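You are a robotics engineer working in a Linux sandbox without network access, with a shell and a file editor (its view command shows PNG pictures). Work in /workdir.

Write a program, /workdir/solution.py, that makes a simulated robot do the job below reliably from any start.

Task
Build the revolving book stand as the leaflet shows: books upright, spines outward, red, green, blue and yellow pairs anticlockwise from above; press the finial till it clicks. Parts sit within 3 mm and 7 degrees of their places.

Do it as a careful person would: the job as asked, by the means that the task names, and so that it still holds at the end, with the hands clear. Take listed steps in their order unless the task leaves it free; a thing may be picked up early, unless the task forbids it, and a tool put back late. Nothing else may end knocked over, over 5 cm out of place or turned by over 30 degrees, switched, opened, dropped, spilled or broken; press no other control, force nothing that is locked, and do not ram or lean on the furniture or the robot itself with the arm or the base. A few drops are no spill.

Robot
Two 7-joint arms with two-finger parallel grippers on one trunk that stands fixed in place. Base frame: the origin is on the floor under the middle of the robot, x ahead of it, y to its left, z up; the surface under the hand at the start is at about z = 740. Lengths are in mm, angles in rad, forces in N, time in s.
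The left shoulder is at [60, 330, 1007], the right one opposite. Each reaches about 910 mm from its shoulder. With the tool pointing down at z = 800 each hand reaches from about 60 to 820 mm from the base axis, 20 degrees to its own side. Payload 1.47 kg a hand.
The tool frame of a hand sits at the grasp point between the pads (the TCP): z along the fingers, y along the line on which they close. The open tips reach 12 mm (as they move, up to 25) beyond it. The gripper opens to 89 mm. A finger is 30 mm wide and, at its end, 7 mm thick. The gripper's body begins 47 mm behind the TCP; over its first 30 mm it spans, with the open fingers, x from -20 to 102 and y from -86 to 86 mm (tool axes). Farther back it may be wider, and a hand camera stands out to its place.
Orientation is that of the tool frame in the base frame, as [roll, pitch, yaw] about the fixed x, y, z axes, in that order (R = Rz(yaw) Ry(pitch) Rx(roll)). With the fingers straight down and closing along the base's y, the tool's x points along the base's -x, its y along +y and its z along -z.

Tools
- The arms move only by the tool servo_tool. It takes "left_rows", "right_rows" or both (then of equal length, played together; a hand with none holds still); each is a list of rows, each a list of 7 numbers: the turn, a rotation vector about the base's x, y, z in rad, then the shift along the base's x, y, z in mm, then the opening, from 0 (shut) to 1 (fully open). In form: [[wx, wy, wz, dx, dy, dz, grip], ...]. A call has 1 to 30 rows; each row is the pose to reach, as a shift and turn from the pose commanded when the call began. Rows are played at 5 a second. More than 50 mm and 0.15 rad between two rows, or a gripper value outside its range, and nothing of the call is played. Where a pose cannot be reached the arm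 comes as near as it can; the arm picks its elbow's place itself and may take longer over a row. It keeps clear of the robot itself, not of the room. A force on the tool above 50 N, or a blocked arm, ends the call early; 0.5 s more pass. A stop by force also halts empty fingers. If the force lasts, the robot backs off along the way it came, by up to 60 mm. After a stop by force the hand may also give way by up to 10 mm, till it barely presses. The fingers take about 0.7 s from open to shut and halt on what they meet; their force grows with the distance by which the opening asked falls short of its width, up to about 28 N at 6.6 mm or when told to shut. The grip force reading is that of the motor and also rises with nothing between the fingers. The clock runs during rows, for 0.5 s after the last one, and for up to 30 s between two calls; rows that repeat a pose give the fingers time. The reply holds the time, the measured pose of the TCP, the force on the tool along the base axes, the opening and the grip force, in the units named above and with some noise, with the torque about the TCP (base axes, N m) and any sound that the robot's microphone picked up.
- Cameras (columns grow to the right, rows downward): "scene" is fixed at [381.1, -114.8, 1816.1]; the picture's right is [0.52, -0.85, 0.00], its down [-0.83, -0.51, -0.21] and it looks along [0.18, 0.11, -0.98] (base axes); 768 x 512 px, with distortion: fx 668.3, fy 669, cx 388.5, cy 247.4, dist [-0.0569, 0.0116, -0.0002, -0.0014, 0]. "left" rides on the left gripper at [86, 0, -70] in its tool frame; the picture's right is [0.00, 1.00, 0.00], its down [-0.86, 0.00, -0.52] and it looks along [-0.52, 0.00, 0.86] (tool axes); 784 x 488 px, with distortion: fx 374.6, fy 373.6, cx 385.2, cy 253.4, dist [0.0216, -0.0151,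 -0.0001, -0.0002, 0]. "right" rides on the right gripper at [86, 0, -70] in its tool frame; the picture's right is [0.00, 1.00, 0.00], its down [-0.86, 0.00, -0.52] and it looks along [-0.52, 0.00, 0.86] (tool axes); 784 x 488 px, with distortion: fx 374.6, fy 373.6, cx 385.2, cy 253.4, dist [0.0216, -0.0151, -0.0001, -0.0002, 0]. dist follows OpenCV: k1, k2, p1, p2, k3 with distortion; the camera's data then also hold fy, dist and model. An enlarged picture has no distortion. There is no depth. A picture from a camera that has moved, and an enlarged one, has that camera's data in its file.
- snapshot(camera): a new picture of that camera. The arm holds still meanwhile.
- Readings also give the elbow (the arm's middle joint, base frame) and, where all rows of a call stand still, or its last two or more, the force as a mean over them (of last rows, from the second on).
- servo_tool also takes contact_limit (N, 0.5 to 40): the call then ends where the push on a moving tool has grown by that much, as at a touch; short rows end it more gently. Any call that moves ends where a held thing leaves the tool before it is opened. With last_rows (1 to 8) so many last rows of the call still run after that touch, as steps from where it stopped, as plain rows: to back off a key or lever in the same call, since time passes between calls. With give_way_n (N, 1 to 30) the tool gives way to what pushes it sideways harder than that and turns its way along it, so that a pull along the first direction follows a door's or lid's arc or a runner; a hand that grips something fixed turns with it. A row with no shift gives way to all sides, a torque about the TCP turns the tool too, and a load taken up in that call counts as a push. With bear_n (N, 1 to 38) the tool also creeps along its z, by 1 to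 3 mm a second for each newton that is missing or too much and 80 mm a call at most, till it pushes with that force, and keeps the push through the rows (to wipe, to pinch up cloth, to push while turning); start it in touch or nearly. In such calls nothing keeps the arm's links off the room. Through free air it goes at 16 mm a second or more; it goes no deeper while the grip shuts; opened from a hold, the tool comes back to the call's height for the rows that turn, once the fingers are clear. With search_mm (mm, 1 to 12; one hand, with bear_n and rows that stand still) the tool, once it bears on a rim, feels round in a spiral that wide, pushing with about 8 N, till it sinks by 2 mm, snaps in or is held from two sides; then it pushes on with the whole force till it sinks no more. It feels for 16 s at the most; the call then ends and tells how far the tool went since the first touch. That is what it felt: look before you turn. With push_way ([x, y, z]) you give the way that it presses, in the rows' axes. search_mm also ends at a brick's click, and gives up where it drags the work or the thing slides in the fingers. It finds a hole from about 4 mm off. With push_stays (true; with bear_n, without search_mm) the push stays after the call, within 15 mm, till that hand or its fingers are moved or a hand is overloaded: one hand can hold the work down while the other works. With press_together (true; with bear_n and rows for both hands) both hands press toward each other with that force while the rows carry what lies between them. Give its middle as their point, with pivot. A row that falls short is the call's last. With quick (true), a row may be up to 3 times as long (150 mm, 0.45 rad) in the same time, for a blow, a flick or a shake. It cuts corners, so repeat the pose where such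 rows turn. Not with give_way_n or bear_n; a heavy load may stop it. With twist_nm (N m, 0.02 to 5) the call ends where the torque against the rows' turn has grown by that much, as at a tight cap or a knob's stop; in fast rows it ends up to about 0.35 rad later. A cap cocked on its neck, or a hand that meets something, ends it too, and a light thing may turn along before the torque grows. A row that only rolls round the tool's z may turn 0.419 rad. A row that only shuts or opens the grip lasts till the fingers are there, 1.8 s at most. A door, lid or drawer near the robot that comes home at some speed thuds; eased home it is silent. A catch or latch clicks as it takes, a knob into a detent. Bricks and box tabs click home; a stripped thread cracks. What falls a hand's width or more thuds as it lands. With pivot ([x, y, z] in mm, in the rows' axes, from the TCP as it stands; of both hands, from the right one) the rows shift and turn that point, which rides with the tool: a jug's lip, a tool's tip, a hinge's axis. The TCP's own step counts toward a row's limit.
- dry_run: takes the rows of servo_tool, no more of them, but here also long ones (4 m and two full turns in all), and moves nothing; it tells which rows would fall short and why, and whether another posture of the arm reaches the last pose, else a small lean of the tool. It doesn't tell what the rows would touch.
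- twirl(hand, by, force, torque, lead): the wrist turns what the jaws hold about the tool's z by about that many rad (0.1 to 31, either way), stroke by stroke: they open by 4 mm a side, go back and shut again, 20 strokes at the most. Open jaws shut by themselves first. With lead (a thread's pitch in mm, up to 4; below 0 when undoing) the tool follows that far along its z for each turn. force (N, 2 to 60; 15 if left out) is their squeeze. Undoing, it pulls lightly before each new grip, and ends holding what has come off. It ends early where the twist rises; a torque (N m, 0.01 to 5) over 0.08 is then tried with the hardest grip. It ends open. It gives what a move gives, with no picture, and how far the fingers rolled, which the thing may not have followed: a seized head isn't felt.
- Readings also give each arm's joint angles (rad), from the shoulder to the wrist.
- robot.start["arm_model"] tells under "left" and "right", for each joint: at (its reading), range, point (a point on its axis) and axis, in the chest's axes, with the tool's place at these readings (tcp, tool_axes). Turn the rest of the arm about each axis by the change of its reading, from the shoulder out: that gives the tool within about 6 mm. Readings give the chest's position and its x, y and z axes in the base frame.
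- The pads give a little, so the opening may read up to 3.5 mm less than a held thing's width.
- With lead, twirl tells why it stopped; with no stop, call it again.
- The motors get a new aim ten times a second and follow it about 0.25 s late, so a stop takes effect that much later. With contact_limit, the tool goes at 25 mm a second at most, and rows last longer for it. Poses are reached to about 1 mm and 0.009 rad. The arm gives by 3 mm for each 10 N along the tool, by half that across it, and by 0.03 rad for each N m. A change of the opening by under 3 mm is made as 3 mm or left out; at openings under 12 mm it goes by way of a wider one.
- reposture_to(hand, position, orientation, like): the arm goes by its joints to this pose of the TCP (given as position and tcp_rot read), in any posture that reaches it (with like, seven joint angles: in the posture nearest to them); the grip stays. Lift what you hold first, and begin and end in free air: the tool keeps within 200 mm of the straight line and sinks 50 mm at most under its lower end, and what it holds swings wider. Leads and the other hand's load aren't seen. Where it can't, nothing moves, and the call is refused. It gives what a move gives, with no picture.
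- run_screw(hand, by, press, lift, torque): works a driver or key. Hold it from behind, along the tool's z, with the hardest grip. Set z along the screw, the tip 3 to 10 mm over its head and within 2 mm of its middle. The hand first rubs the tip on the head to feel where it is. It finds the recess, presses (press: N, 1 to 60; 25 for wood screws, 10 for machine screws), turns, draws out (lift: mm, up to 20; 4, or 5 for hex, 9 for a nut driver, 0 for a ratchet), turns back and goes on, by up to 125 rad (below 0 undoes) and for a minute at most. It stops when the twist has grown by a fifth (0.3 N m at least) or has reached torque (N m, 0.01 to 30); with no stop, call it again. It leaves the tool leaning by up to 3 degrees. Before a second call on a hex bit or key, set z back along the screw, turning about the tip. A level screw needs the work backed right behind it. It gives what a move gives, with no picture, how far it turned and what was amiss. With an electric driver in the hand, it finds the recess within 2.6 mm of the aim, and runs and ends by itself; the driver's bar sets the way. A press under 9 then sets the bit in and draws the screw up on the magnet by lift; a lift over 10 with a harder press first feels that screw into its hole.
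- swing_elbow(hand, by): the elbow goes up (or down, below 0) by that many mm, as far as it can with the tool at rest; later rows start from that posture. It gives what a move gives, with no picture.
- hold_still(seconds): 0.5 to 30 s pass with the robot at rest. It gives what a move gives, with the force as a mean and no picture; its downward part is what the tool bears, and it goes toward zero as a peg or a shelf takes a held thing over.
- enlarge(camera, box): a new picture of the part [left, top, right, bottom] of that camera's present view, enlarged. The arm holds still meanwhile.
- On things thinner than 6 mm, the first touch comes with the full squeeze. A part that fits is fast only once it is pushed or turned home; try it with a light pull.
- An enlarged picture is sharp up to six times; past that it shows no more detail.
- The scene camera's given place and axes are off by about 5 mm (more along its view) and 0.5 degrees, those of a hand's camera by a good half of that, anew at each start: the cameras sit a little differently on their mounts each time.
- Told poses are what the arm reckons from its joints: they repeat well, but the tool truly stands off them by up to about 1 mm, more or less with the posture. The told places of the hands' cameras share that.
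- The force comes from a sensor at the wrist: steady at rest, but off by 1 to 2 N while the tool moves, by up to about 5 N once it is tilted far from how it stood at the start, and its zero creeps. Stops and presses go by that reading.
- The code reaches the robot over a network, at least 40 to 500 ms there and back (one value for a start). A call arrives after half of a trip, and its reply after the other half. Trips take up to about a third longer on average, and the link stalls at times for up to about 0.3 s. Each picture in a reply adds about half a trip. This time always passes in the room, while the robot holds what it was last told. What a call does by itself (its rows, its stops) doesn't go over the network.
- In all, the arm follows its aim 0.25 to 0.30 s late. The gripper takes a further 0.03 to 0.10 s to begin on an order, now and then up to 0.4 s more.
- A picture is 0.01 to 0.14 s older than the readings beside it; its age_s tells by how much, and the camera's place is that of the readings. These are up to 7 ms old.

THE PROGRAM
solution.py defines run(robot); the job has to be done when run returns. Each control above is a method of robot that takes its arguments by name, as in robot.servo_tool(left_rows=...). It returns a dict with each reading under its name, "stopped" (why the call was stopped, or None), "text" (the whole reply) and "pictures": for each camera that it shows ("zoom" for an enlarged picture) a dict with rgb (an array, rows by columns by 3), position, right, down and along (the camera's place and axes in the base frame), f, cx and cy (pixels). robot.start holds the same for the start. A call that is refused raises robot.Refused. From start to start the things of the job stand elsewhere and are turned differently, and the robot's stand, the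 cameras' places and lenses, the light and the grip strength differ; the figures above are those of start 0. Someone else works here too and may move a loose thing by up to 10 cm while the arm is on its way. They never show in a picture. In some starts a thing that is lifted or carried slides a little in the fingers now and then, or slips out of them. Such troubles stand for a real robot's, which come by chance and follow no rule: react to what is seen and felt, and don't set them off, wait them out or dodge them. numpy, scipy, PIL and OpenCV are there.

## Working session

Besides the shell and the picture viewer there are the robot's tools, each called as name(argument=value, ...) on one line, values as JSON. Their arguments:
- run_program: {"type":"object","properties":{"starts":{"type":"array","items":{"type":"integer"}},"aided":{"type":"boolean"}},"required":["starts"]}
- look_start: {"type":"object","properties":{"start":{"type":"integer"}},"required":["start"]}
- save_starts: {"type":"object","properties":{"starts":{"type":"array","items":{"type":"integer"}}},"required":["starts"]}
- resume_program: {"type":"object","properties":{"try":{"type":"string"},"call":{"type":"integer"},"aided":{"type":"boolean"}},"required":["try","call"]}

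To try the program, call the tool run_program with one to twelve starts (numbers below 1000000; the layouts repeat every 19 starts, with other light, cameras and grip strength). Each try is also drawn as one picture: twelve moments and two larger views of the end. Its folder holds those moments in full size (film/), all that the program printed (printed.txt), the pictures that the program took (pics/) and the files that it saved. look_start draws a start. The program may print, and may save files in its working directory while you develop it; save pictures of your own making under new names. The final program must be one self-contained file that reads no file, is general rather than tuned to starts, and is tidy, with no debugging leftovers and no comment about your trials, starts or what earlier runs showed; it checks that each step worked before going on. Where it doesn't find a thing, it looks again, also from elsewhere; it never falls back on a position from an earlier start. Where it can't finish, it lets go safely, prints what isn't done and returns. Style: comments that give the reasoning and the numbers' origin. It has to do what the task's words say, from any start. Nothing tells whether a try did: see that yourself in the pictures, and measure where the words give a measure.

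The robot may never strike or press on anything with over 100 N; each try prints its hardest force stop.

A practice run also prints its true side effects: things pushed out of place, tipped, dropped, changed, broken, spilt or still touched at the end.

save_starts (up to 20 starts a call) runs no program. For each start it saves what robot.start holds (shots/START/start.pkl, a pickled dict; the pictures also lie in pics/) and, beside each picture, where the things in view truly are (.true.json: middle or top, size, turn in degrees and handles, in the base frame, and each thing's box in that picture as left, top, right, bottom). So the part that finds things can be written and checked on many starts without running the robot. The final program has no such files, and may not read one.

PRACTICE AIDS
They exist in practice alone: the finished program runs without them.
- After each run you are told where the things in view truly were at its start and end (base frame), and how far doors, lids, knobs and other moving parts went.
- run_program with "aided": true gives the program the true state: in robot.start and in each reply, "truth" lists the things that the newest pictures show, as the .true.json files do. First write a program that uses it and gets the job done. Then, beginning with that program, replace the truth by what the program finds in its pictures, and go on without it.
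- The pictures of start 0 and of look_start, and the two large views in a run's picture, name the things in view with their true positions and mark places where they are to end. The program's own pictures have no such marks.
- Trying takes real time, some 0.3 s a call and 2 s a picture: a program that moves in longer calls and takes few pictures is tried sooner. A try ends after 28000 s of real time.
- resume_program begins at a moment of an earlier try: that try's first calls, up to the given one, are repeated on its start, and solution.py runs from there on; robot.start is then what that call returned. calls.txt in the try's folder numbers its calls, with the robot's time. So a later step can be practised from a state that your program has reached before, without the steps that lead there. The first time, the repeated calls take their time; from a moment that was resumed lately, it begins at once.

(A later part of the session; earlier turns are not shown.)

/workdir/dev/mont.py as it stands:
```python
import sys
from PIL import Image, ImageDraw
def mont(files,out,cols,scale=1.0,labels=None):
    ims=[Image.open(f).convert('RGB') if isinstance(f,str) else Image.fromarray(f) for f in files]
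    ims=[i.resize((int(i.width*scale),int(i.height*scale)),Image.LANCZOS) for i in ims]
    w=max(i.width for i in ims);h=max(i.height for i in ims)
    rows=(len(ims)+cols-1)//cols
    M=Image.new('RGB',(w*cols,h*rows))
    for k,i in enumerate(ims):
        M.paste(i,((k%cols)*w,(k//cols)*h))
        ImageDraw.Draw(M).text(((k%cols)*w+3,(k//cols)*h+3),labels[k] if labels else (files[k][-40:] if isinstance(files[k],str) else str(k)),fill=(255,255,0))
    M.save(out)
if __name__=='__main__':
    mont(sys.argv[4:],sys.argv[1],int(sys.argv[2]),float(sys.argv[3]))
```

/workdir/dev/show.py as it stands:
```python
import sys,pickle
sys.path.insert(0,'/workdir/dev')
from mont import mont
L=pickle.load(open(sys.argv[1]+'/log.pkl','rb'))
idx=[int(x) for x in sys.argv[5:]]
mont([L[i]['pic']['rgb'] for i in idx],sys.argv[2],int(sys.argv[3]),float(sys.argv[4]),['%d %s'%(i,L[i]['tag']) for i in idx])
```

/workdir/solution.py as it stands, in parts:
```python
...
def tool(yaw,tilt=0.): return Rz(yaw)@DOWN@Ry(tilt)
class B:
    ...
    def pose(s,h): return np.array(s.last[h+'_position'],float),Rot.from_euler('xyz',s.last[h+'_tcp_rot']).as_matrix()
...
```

```bash
cd /workdir; R=runs/005_start8; grep -v '^pic\|^left_\|^chest\|^\.\.\.' $R/printed.txt | cut -c1-200;  python3 dev/show.py $R dev/a.png 2 1 0 1 2 3 4 5; python3 dev/show.py $R dev/b.png 2 1 6 11 8 12 25 26
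```

```text
rep left 4.1 2.9790544509887695 [0.141, -0.955, 0.052, 2.681, -0.066, 0.876, 0.208] None
rep right 7.0 2.3191757202148438 [-0.468, -0.841, -0.009, 2.613, 0.304, 0.901, -0.609] None
move right 1 t 8.3 real 1.5 err [ 0.3  0.3 -0.3] None None [] [-0.468, -0.84, -0.007, 2.613, 0.302, 0.901, -0.606] 0.0 [0.1, -0.3, -0.5]
move left 1 t 9.8 real 1.1 err [ 0.  -0.1  0. ] None None [] [0.141, -0.955, 0.051, 2.681, -0.066, 0.876, 0.206] 0.0 [0.0, -0.7, -0.2]
move left 7 t 11.9 real 2.2 err [ 0.4  0.1 -0.6] None None [] [0.049, -0.471, 0.731, 2.25, -0.091, 0.859, 0.831] 0.0 [0.1, -0.7, -0.1]
move left 6 t 13.8 real 2.1 err [ 0.1 -0.3  1. ] None None [] [-0.126, -0.133, 0.492, 2.068, -0.204, 0.693, 0.501] 0.0 [-0.2, -0.6, -0.1]
move right 6 t 16.5 real 2.9 err [-0.6 -0.4  0.4] None None [] [-0.45, -0.264, 0.417, 2.206, 0.195, 0.641, -0.143] 0.0 [0.0, -0.3, -0.4]
move right 7 t 19.4 real 2.7 err [0.7 0.5 0.1] None None [] [-0.134, -1.176, 0.499, 2.663, 0.408, 1.063, 0.099] 0.0 [0.0, -0.5, -0.6]
move right 4 t 21.6 real 2.1 err [ 0.1  0.7 -0.5] [-0.0006 -0.      0.003 ] None [] [-0.468, -0.161, 0.726, 2.075, 0.115, 1.189, 0.206] 0.0 [0.1, -0.3, -0.4]
move left 12 t 24.6 real 2.9 err [ 0.2 -0.1 -0.3] [-0.002   0.0006 -0.0037] None [] [0.761, -0.382, -0.686, 2.463, 1.1, 1.159, -2.053] 0.0 [-0.2, 0.5, -0.7]
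move left 4 t 26.2 real 1.8 err [0.  0.  0.5] [0.0044 0.0007 0.0041] None [] [0.829, 0.326, -0.777, 2.313, 1.873, 1.852, -2.503] 0.0 [-0.3, 1.4, -0.8]
move right 12 t 29.2 real 3.0 err [-0.4  0.2  0.1] [ 0.002   0.0004 -0.0012] None [] [-0.649, -0.197, 0.887, 2.077, 0.166, 1.196, 1.738] 0.0 [0.2, 0.3, -0.2]
move right 1 t 30.0 real 0.8 err [-0.1 -0.1 -0.3] None None [] [-0.649, -0.197, 0.887, 2.077, 0.166, 1.194, 1.737] 0.0 [0.2, 0.2, -0.1]
move right 1 t 30.8 real 1.3 err [0.  0.  0.1] None None [] [-0.649, -0.197, 0.887, 2.077, 0.166, 1.194, 1.737] 0.0 [0.1, 0.2, 0.0]
move right 1 t 32.0 real 0.9 err [0. 0. 0.] None None [] [-0.649, -0.197, 0.887, 2.077, 0.166, 1.194, 1.737] 12.1 [0.1, 0.2, -0.1]
move right 1 t 32.8 real 0.7 err [0. 0. 0.] None None [] [-0.649, -0.197, 0.887, 2.077, 0.166, 1.194, 1.737] 12.1 [0.1, 0.2, -0.1]
move right 1 t 34.0 real 0.9 err [0. 0. 0.] None None [] [-0.649, -0.197, 0.887, 2.077, 0.166, 1.194, 1.737] 24.8 [0.2, 0.1, -0.1]
move right 1 t 34.8 real 0.7 err [0. 0. 0.] None None [] [-0.649, -0.197, 0.887, 2.077, 0.166, 1.194, 1.737] 24.8 [0.3, 0.1, -0.1]
move right 1 t 35.9 real 1.0 err [0. 0. 0.] None None [] [-0.649, -0.197, 0.887, 2.077, 0.166, 1.194, 1.737] 36.0 [0.2, 0.2, -0.1]
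move right 1 t 36.7 real 1.2 err [0. 0. 0.] None None [] [-0.649, -0.197, 0.887, 2.077, 0.166, 1.194, 1.737] 36.0 [0.2, 0.2, -0.2]
move right 1 t 37.9 real 1.0 err [0. 0. 0.] None None [] [-0.649, -0.197, 0.887, 2.077, 0.166, 1.194, 1.737] 52.9 [0.3, 0.1, -0.1]
move right 1 t 38.7 real 0.7 err [0. 0. 0.] None None [] [-0.649, -0.197, 0.887, 2.077, 0.166, 1.194, 1.737] 52.9 [0.2, 0.1, -0.2]
move right 1 t 39.9 real 0.8 err [0. 0. 0.] None None [] [-0.649, -0.197, 0.887, 2.077, 0.166, 1.194, 1.737] 88.7 [0.2, 0.2, -0.2]
move right 1 t 40.6 real 0.6 err [0. 0. 0.] None None [] [-0.649, -0.197, 0.887, 2.077, 0.166, 1.194, 1.737] 88.7 [0.2, 0.2, -0.3]
move left 16 t 44.9 real 3.9 err [-0.1  0.1  0.6] [-0.0016 -0.007   0.007 ] None [] [0.0, -0.403, 0.113, 2.194, 0.045, 1.34, 0.103] 0.0 [0.0, -0.1, -0.1]
move right 12 t 48.6 real 3.6 err [ 0.4 -1.3  0.7] [-0.0036 -0.002  -0.    ] None [] [-0.307, 0.639, 1.002, 1.405, -0.541, 1.388, 0.702] 44.9 [0.2, 0.3, -0.4]
move right 1 t 49.5 real 0.7 err [ 0.   0.  -0.1] None None [] [-0.307, 0.639, 1.002, 1.405, -0.541, 1.388, 0.702] 44.9 [0.2, 0.2, -0.4]
move right 12 t 52.5 real 2.3 err [-0.2  0.4  0. ] [-0.0031 -0.0035 -0.002 ] None [] [-0.124, 0.539, 0.675, 1.51, -0.356, 1.216, 2.208] 44.9 [0.2, -0.1, 0.0]
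move right 23 t 56.2 real 3.3 err [-0.6  1.9  0.5] [-0.0044 -0.0015  1.365 ] None [] [1.183, 1.503, -1.981, 1.421, 1.56, 1.983, 3.065] 44.9 [0.5, 0.2, -0.5]
move right 22 t 57.2 real 0.8 err [-0.5  0.3 -0.1] [-0.0072  0.003   2.965 ] None [] [1.183, 1.503, -1.979, 1.424, 1.559, 1.981, 3.06] 44.9 [0.7, 0.3, -0.4]
move right 5 t 59.0 real 1.4 err [ 0.   0.1 -0.7] None None [] [1.237, 1.613, -1.895, 1.527, 1.627, 1.888, 3.044] 44.9 [0.1, 0.7, -0.3]
move right 1 t 60.1 real 1.6 err [0.1 0.3 0.7] None None [] [1.237, 1.611, -1.895, 1.527, 1.627, 1.89, 3.044] 8.0 [0.3, 0.5, 0.5]
[0.3, 0.5, 0.7]
move right 6 t 63.5 real 3.0 err [ 0.5 -0.2 -0.5] None None [] [1.229, 1.581, -1.906, 1.506, 1.6, 1.901, 3.046] 8.0 [0.6, 0.6, -11.3]
clock: 65.0
right_position: [612.6, -104.2, 884.6]
right_tcp_rot: [-3.14, 0.004, 2.965]
right_ft_force: [0.4, 0.5, -11.2]
right_mean force: [0.52, 0.52, -11.23]
right_moment: [-0.08, 0.06, -0.01]
right_opening: 8.0
right_grasp_force: 27.6
right_joint angles: [1.229, 1.581, -1.906, 1.508, 1.602, 1.901, 3.046]
right_elbow: [205.2, -70.9, 1020.9]
move right 9 t 67.5 real 3.1 err [ 0.   0.2 -0.3] None None [] [1.599, 1.702, -1.974, 1.962, 1.538, 1.988, 2.974] 8.0 [0.5, 0.5, -11.1]
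move right 5 t 69.1 real 2.5 err [-0.3 -0.5  0.9] None None [] [1.614, 1.717, -1.944, 1.981, 1.559, 1.965, 2.976] 8.0 [0.2, 0.7, -10.5]
move right 1 t 70.3 real 1.2 err [0.1 0.  0.1] None None [] [1.614, 1.716, -1.944, 1.981, 1.557, 1.965, 2.976] 44.9 [0.5, 0.1, -0.3]
move right 2 t 72.1 real 1.5 err [ 0.2  1.5 -0.9] None None [] [1.553, 1.611, -2.061, 1.88, 1.452, 2.044, 2.972] 44.9 [0.4, 0.3, 0.2]
move right 1 t 73.0 real 0.8 err [-0.1  0.   0. ] None None [] [1.553, 1.613, -2.061, 1.88, 1.452, 2.044, 2.972] 44.9 [0.3, 0.2, 0.1]
[0.2 0.  0. ] [-0.2  0.   0. ] [1.553, 1.611, -2.061, 1.88, 1.452, 2.044, 2.972]
[0.4 0.  0. ] [-0.4  0.   0. ] [1.553, 1.611, -2.061, 1.88, 1.452, 2.044, 2.972]
[0.6 0.  0. ] [-0.6  0.   0. ] [1.553, 1.611, -2.061, 1.88, 1.452, 2.044, 2.972]
[0.8 0.  0. ] [-0.  -0.8 -0.1] [1.552, 1.611, -2.059, 1.88, 1.452, 2.044, 2.971]
[1. 0. 0.] [-0.2 -0.7  0. ] [1.552, 1.611, -2.061, 1.88, 1.452, 2.044, 2.971]
[1.2 0.  0. ] [-0.4 -0.7  0. ] [1.552, 1.611, -2.059, 1.88, 1.452, 2.044, 2.971]
[1.4 0.  0. ] [ 0.1 -0.2 -0.4] [1.55, 1.609, -2.059, 1.874, 1.452, 2.044, 2.972]
[1.6 0.  0. ] [-0.2 -0.2 -0.3] [1.55, 1.609, -2.059, 1.876, 1.452, 2.044, 2.972]
[1.8 0.  0. ] [-0.4 -0.2 -0.3] [1.55, 1.609, -2.059, 1.876, 1.452, 2.044, 2.972]
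[2. 0. 0.] [-0.6 -0.2 -0.3] [1.55, 1.609, -2.059, 1.876, 1.452, 2.044, 2.972]
[2.2 0.  0. ] [-0.2 -1.   0.1] [1.548, 1.609, -2.059, 1.874, 1.452, 2.042, 2.972]
[2.4 0.  0. ] [-0.4 -1.   0.1] [1.548, 1.609, -2.059, 1.874, 1.452, 2.042, 2.972]
[2.4 0.2 0. ] [-0.4 -1.2  0.1] [1.548, 1.609, -2.059, 1.874, 1.452, 2.042, 2.972]
[2.4 0.4 0. ] [-0.4 -1.3  0.1] [1.548, 1.609, -2.059, 1.874, 1.452, 2.042, 2.972]
[2.4 0.6 0. ] [ 0.5 -0.8 -0.1] [1.546, 1.607, -2.058, 1.871, 1.454, 2.042, 2.974]
[2.4 0.8 0. ] [-0.3 -0.3  0. ] [1.548, 1.609, -2.058, 1.873, 1.452, 2.042, 2.976]
[2.4 1.  0. ] [-0.3 -0.5  0. ] [1.548, 1.609, -2.058, 1.871, 1.454, 2.042, 2.976]
[2.4 1.2 0. ] [-0.3 -0.7  0. ] [1.548, 1.609, -2.058, 1.871, 1.452, 2.042, 2.976]
[2.4 1.4 0. ] [-0.3 -0.9  0. ] [1.548, 1.609, -2.058, 1.871, 1.454, 2.042, 2.976]
[2.4 1.6 0. ] [-0.3 -1.1  0. ] [1.548, 1.609, -2.058, 1.871, 1.452, 2.042, 2.976]
[2.4 1.8 0. ] [-0.3 -1.3  0. ] [1.548, 1.609, -2.058, 1.871, 1.452, 2.042, 2.976]
[2.4 2.  0. ] [ 0.4 -0.6  0.1] [1.546, 1.607, -2.058, 1.868, 1.454, 2.04, 2.978]
[2.4 2.2 0. ] [-0.5 -0.1  0.1] [1.55, 1.607, -2.058, 1.869, 1.454, 2.042, 2.979]
[2.4 2.4 0. ] [-0.4 -0.4  0. ] [1.55, 1.607, -2.058, 1.869, 1.454, 2.042, 2.979]
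[ 2.4  2.4 -0.7] [-0.3 -0.5 -0.4] [1.552, 1.609, -2.056, 1.871, 1.456, 2.04, 2.979]
[ 2.4  2.4 -1.4] [-0.4 -0.2 -0.6] [1.552, 1.611, -2.054, 1.873, 1.456, 2.039, 2.979]
[ 2.4  2.4 -2.1] [-0.4 -0.3  0.2] [1.552, 1.611, -2.054, 1.873, 1.456, 2.039, 2.979]
[ 2.4  2.4 -2.8] [-0.2 -0.5 -0.3] [1.553, 1.613, -2.053, 1.874, 1.457, 2.037, 2.979]
[ 2.4  2.4 -3.5] [-0.3 -0.5 -0.6] [1.553, 1.613, -2.051, 1.876, 1.459, 2.035, 2.979]
[ 2.4  2.4 -4.2] [-0.3 -0.6  0.2] [1.553, 1.613, -2.051, 1.876, 1.459, 2.035, 2.979]
[ 2.4  2.4 -4.9] [-0.2 -0.6 -0.2] [1.555, 1.614, -2.049, 1.878, 1.459, 2.033, 2.979]
[ 2.4  2.4 -5.6] [-0.3 -0.4 -0.6] [1.557, 1.616, -2.047, 1.88, 1.461, 2.033, 2.979]
[ 2.4  2.4 -6.3] [-0.2 -0.4  0.2] [1.557, 1.616, -2.047, 1.88, 1.461, 2.033, 2.979]
[ 2.4  2.4 -7. ] [-0.2 -0.6 -0.2] [1.557, 1.618, -2.046, 1.881, 1.463, 2.032, 2.979]
[ 2.4  2.4 -7.7] [-0.3 -0.6 -0.6] [1.559, 1.618, -2.044, 1.883, 1.464, 2.03, 2.979]
[ 2.4  2.4 -8.4] [-0.2 -0.6  0.2] [1.559, 1.618, -2.044, 1.883, 1.464, 2.03, 2.979]
```

View /workdir/dev/a.png

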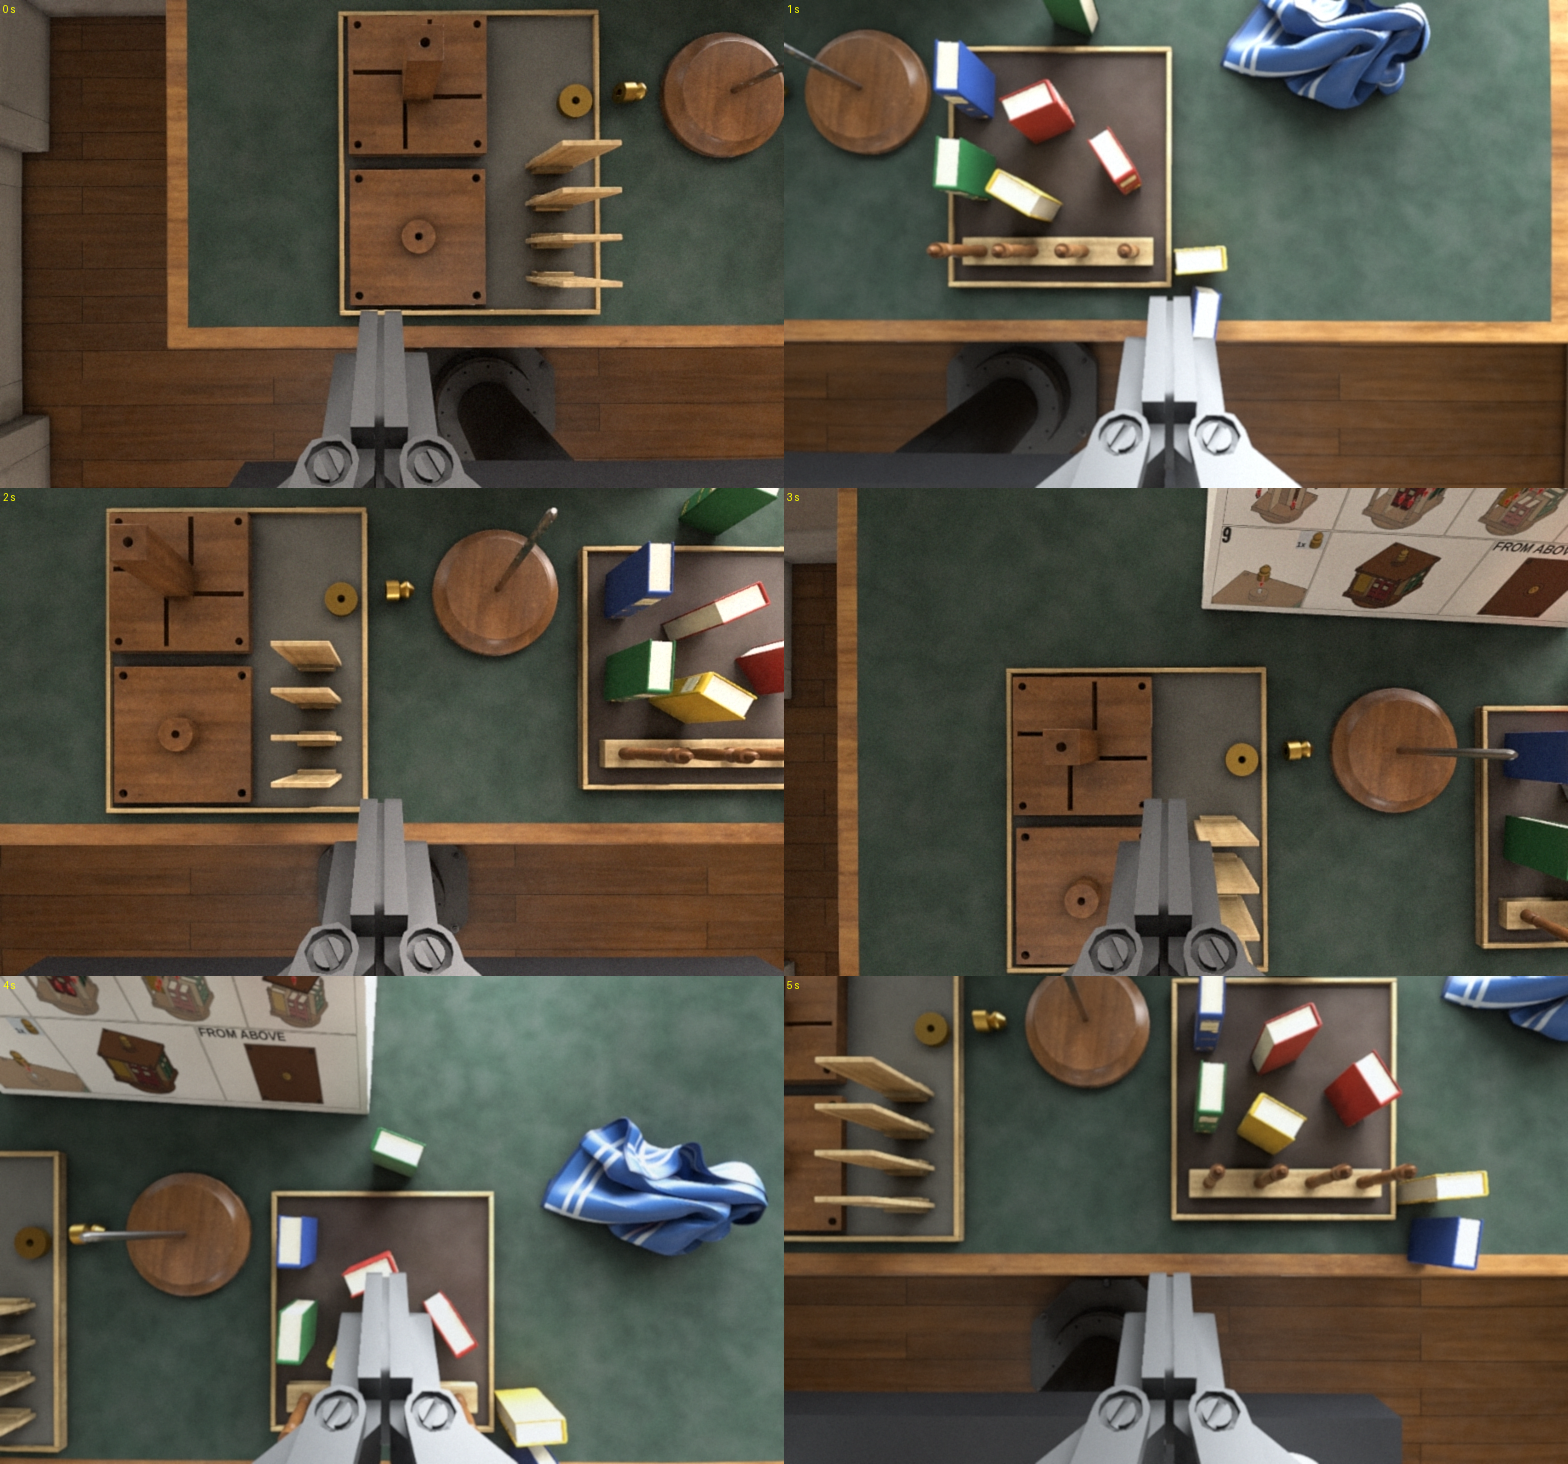

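View /workdir/dev/b.png

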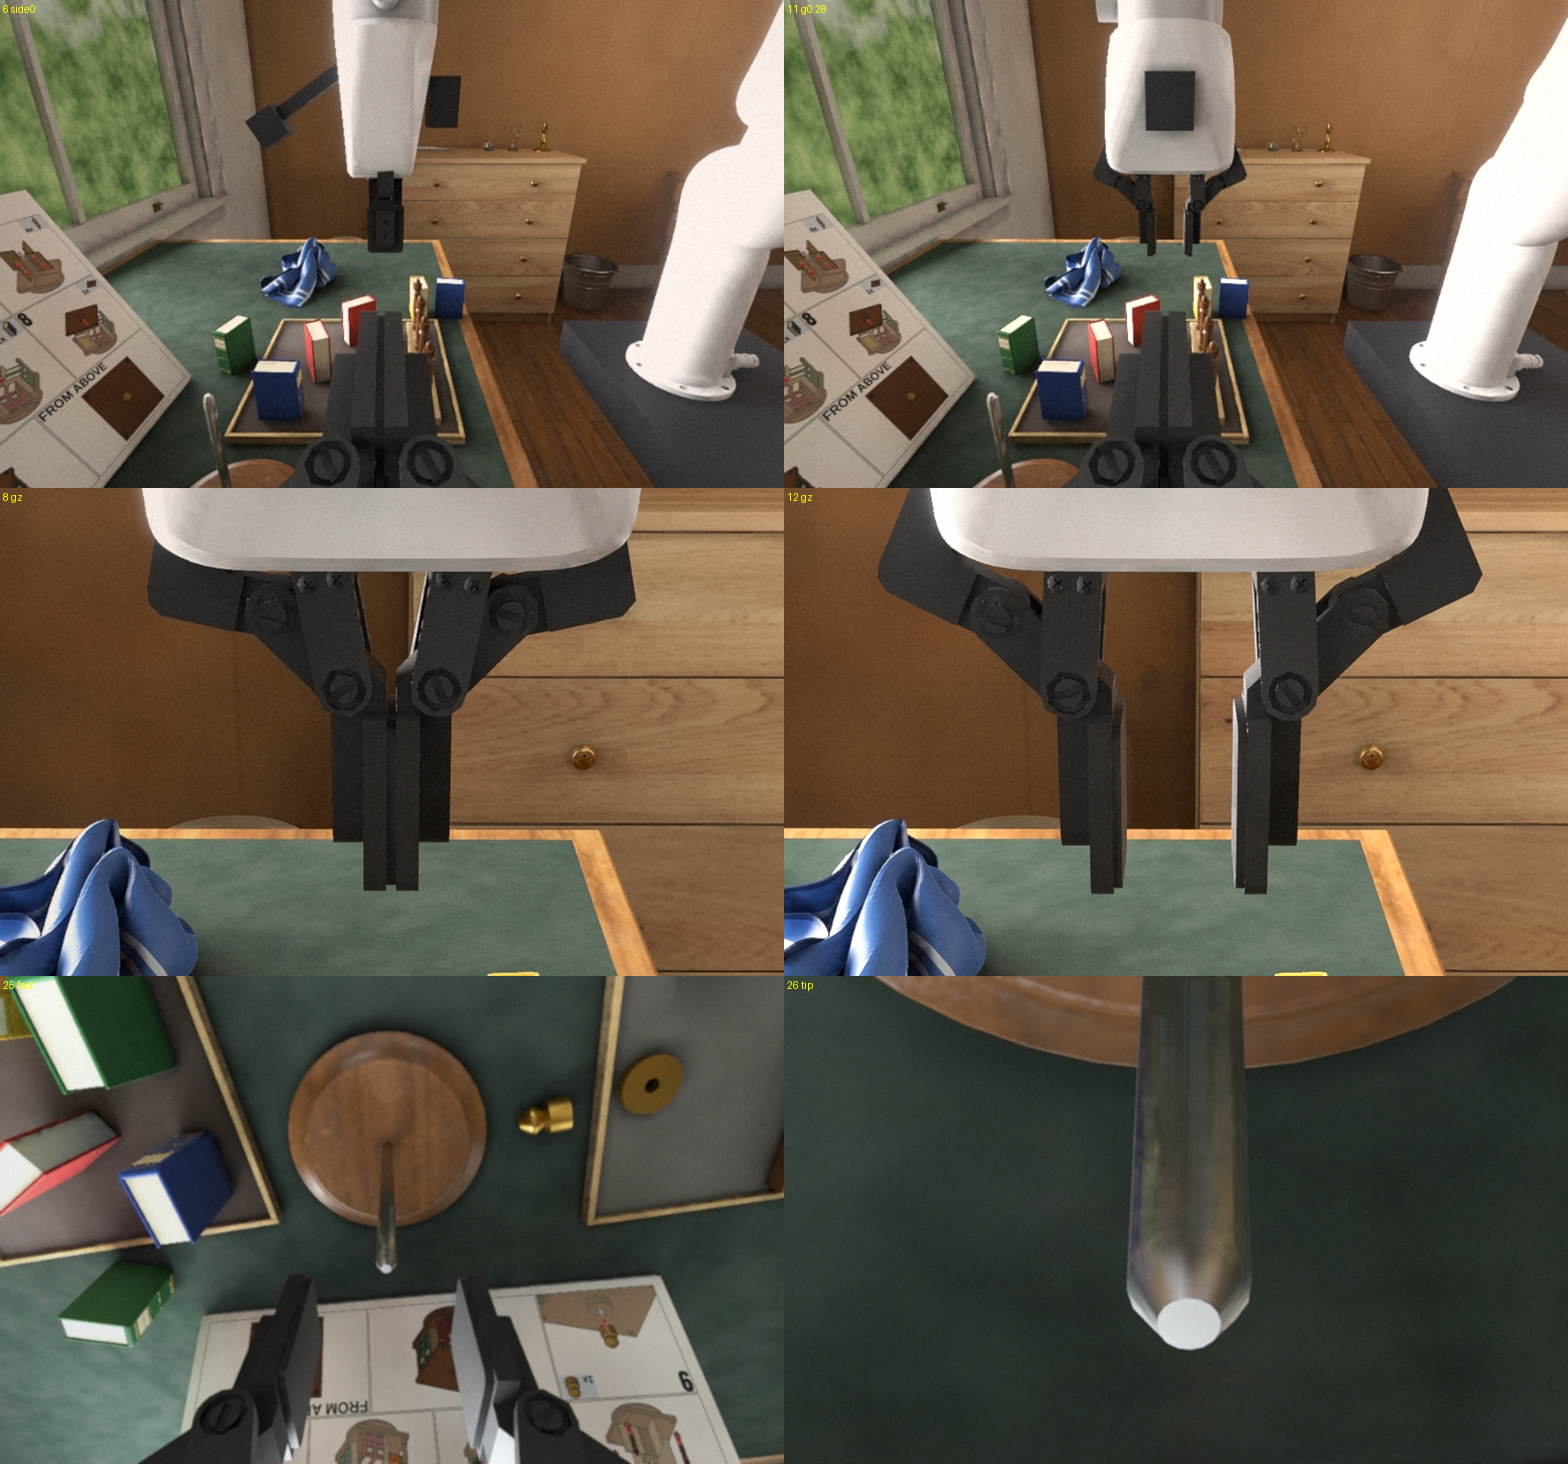

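```bash
cd /workdir; mkdir -p src; cat > src/10_base.py <<'E'
"""Builds the revolving book stand in the leaflet's order."""
import itertools

import cv2
import numpy as np
from scipy import ndimage
from scipy.spatial.transform import Rotation

PI = np.pi
UP = np.array([0.0, 0.0, 1.0])
TABLE = 740.0
TRAY = 748.0
FULL_OPENING = 89.0
SHOULDER = {"left": np.array([60.0, 330.0, 1007.0]), "right": np.array([60.0, -330.0, 1007.0])}
CAMERA_TILT = 0.543


class Trouble(Exception):
    """A step did not work out."""


def turn(vector):
    return Rotation.from_rotvec(np.array(vector, float)).as_matrix()


def turn_z(angle):
    c, s = np.cos(angle), np.sin(angle)
    return np.array([[c, -s, 0.0], [s, c, 0.0], [0.0, 0.0, 1.0]])


def turn_vector(matrix):
    return Rotation.from_matrix(matrix).as_rotvec()


def wrap(angle, period=2 * PI):
    return (angle + period / 2) % period - period / 2


def norm(vector):
    return float(np.linalg.norm(vector))


def at_height(point, z):
    return np.array([point[0], point[1], z], float)


class Pose:
    """A place p and axes R; `a @ b` chains two poses, `a(points)` carries points along."""

    def __init__(self, p=(0, 0, 0), R=np.eye(3)):
        self.p, self.R = np.array(p, float), np.array(R, float)

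    def __call__(self, points):
        return np.asarray(points, float) @ self.R.T + self.p

    def __matmul__(self, other):
        return Pose(self(other.p), self.R @ other.R)

    def inverse(self):
        return Pose(-self.p @ self.R, self.R.T)

    def shifted(self, by):
        return Pose(self.p + by, self.R)

    @property
    def yaw(self):
        """Taken from the y axis, which stays level when a hand tilts about its closing line."""
        return float(np.arctan2(-self.R[0, 1], self.R[1, 1]))


def upright(point, yaw=0.0):
    return Pose(point, turn_z(yaw))


def tool_pose(point, heading, tilt=0.0):
    """Fingers down with the camera on the side `heading`; `tilt` swings the tips to that side."""
    return Pose(point, turn_z(heading) @ np.diag([1.0, -1.0, -1.0]) @ turn([0, tilt, 0]))


def heading_of(tool):
    return wrap(tool.yaw + PI)


def tip_reach(opening):
    """How far the tips stand beyond the TCP: they swing on 55 mm links, from 25 mm at an
    opening of 18 mm to 12 mm when fully open."""
    return np.sqrt(55.0 ** 2 - ((opening - 18.0) / 2) ** 2) - 30.0
E
cat > src/20_hand.py <<'E'
class Hand:
    """One arm, moved by whole poses in the base frame."""

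    def __init__(self, robot, side):
        self.robot, self.side = robot, side
        self.mount = np.zeros(6)        # the camera's shift and turn on its mount, in its own axes
        self.asked_opening = FULL_OPENING
        self.read(robot.start)
        self.aim = self.pose            # rows count from the commanded pose, so it is tracked here

    def read(self, reply):
        def value(name):
            return reply[f"{self.side}_{name}"]
        self.reply = reply
        self.pose = Pose(value("position"), Rotation.from_euler("xyz", value("tcp_rot")).as_matrix())
        self.force = np.array(value("ft_force"), float)
        self.opening = float(value("opening"))
        self.joints = np.array(value("joint angles"), float)

    def bearing(self, point):
        d = point - SHOULDER[self.side]
        return np.arctan2(d[1], d[0])

    def wrist(self, tool=None):
        """The last joint's angle, anticlockwise from above, now or foreseen for a pose. It is zero
        with the camera facing away from the forearm and ends at 3.05 rad either way."""
        now = self.joints[6] * (1 if self.side == "left" else -1)
        if tool is None:
            return now
        return wrap(now + tool.yaw - self.aim.yaw - self.bearing(tool.p) + self.bearing(self.aim.p))

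    def play(self, poses, **options):
        """Plays poses as rows; True if a touch, a force or a slip stopped them."""
        while poses:
            # 20 rows keep a call's turn under half a revolution, where rotation vectors wrap.
            part, poses = poses[:20], poses[20:]
            rows = [[*turn_vector(q.R @ self.aim.R.T).tolist(), *(q.p - self.aim.p).tolist(),
                     float(self.asked_opening / FULL_OPENING)] for q in part]
            self.read(self.robot.servo_tool(**{f"{self.side}_rows": rows}, **options))
            if self.reply["stopped"]:
                self.aim = self.pose
                return True
            self.aim = part[-1]
        return False

    def path(self, stops, speed):
        """Straight legs in steps of one row, turning the way that keeps the wrist off its end."""
        poses, start, wrist = [], self.aim, self.wrist()
        for stop in stops:
            by = self.wrist(stop) - wrist + self.bearing(stop.p) - self.bearing(start.p)
            lean = turn_vector(turn_z(-by) @ stop.R @ start.R.T)
            count = int(max(norm(stop.p - start.p) / (speed / 5), np.hypot(by, norm(lean)) / 0.14)) + 1
            for share in np.arange(1, count + 1) / count:
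                poses.append(Pose(start.p + share * (stop.p - start.p),
                                  turn_z(share * by) @ turn(share * lean) @ start.R))
            start, wrist = stop, self.wrist(stop)
        return poses

    def go(self, *stops, speed=230.0, opening=None):
        if opening is not None:
            self.asked_opening = opening
        if self.play(self.path(stops, speed) + [stops[-1]]):
            raise Trouble(f"the {self.side} arm was stopped: {self.reply['stopped']}")

    def straighten(self, tool):
        sign = -1 if self.side == "left" else 1
        bearing = self.bearing(tool.p)
        like = [sign * bearing, 0.0, 0.0, 2.0, 0.0, 1.0, sign * wrap(bearing - heading_of(tool))]
        self.read(self.robot.reposture_to(
            hand=self.side, position=tool.p.tolist(), like=[float(a) for a in like],
            orientation=Rotation.from_matrix(tool.R).as_euler("xyz").tolist()))
        self.aim = tool
E
cat > dev/collect.py <<'E'
def run(robot):
    import pickle,time
    t0=time.time()
    L,R=Hand(robot,'left'),Hand(robot,'right')
    out=[]
    for h,pts in ((L,[(400,20),(580,130),(450,290)]),(R,[(370,-220),(600,-360),(400,-480)])):
        h.straighten(tool_pose([*pts[-1],1070],0,CAMERA_TILT))
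    for h,pts in ((L,[(400,20),(580,130),(450,290)]),(R,[(370,-220),(600,-360),(400,-480)])):
        for p in pts:
            h.go(tool_pose([*p,1070],0,CAMERA_TILT),opening=0)
            r=robot.snapshot(camera=h.side)
            out.append(dict(side=h.side,pic=r['pictures'][h.side],truth=r.get('truth'),tag=h.side))
    pickle.dump(out,open('log.pkl','wb'))
    print(t0,time.time()-t0)
E
cat > dev/mk.sh <<'E'
#!/bin/bash
# concatenates src/*.py (and any extra files) into solution.py
cd /workdir; python3 - "$@" <<'P'
import sys,glob
parts=[open(f).read().strip('\n') for f in sorted(glob.glob('src/*.py'))+sys.argv[1:]]
s='\n\n\n'.join(parts)+'\n'
compile(s,'solution.py','exec')
open('solution.py','w').write(s)
open('dev/sol.py','w').write('\n\n\n'.join(parts[:len(parts)-len(sys.argv)+1])+'\n')
P
E
chmod +x dev/mk.sh; dev/mk.sh dev/collect.py
```

```text
(no output)
```

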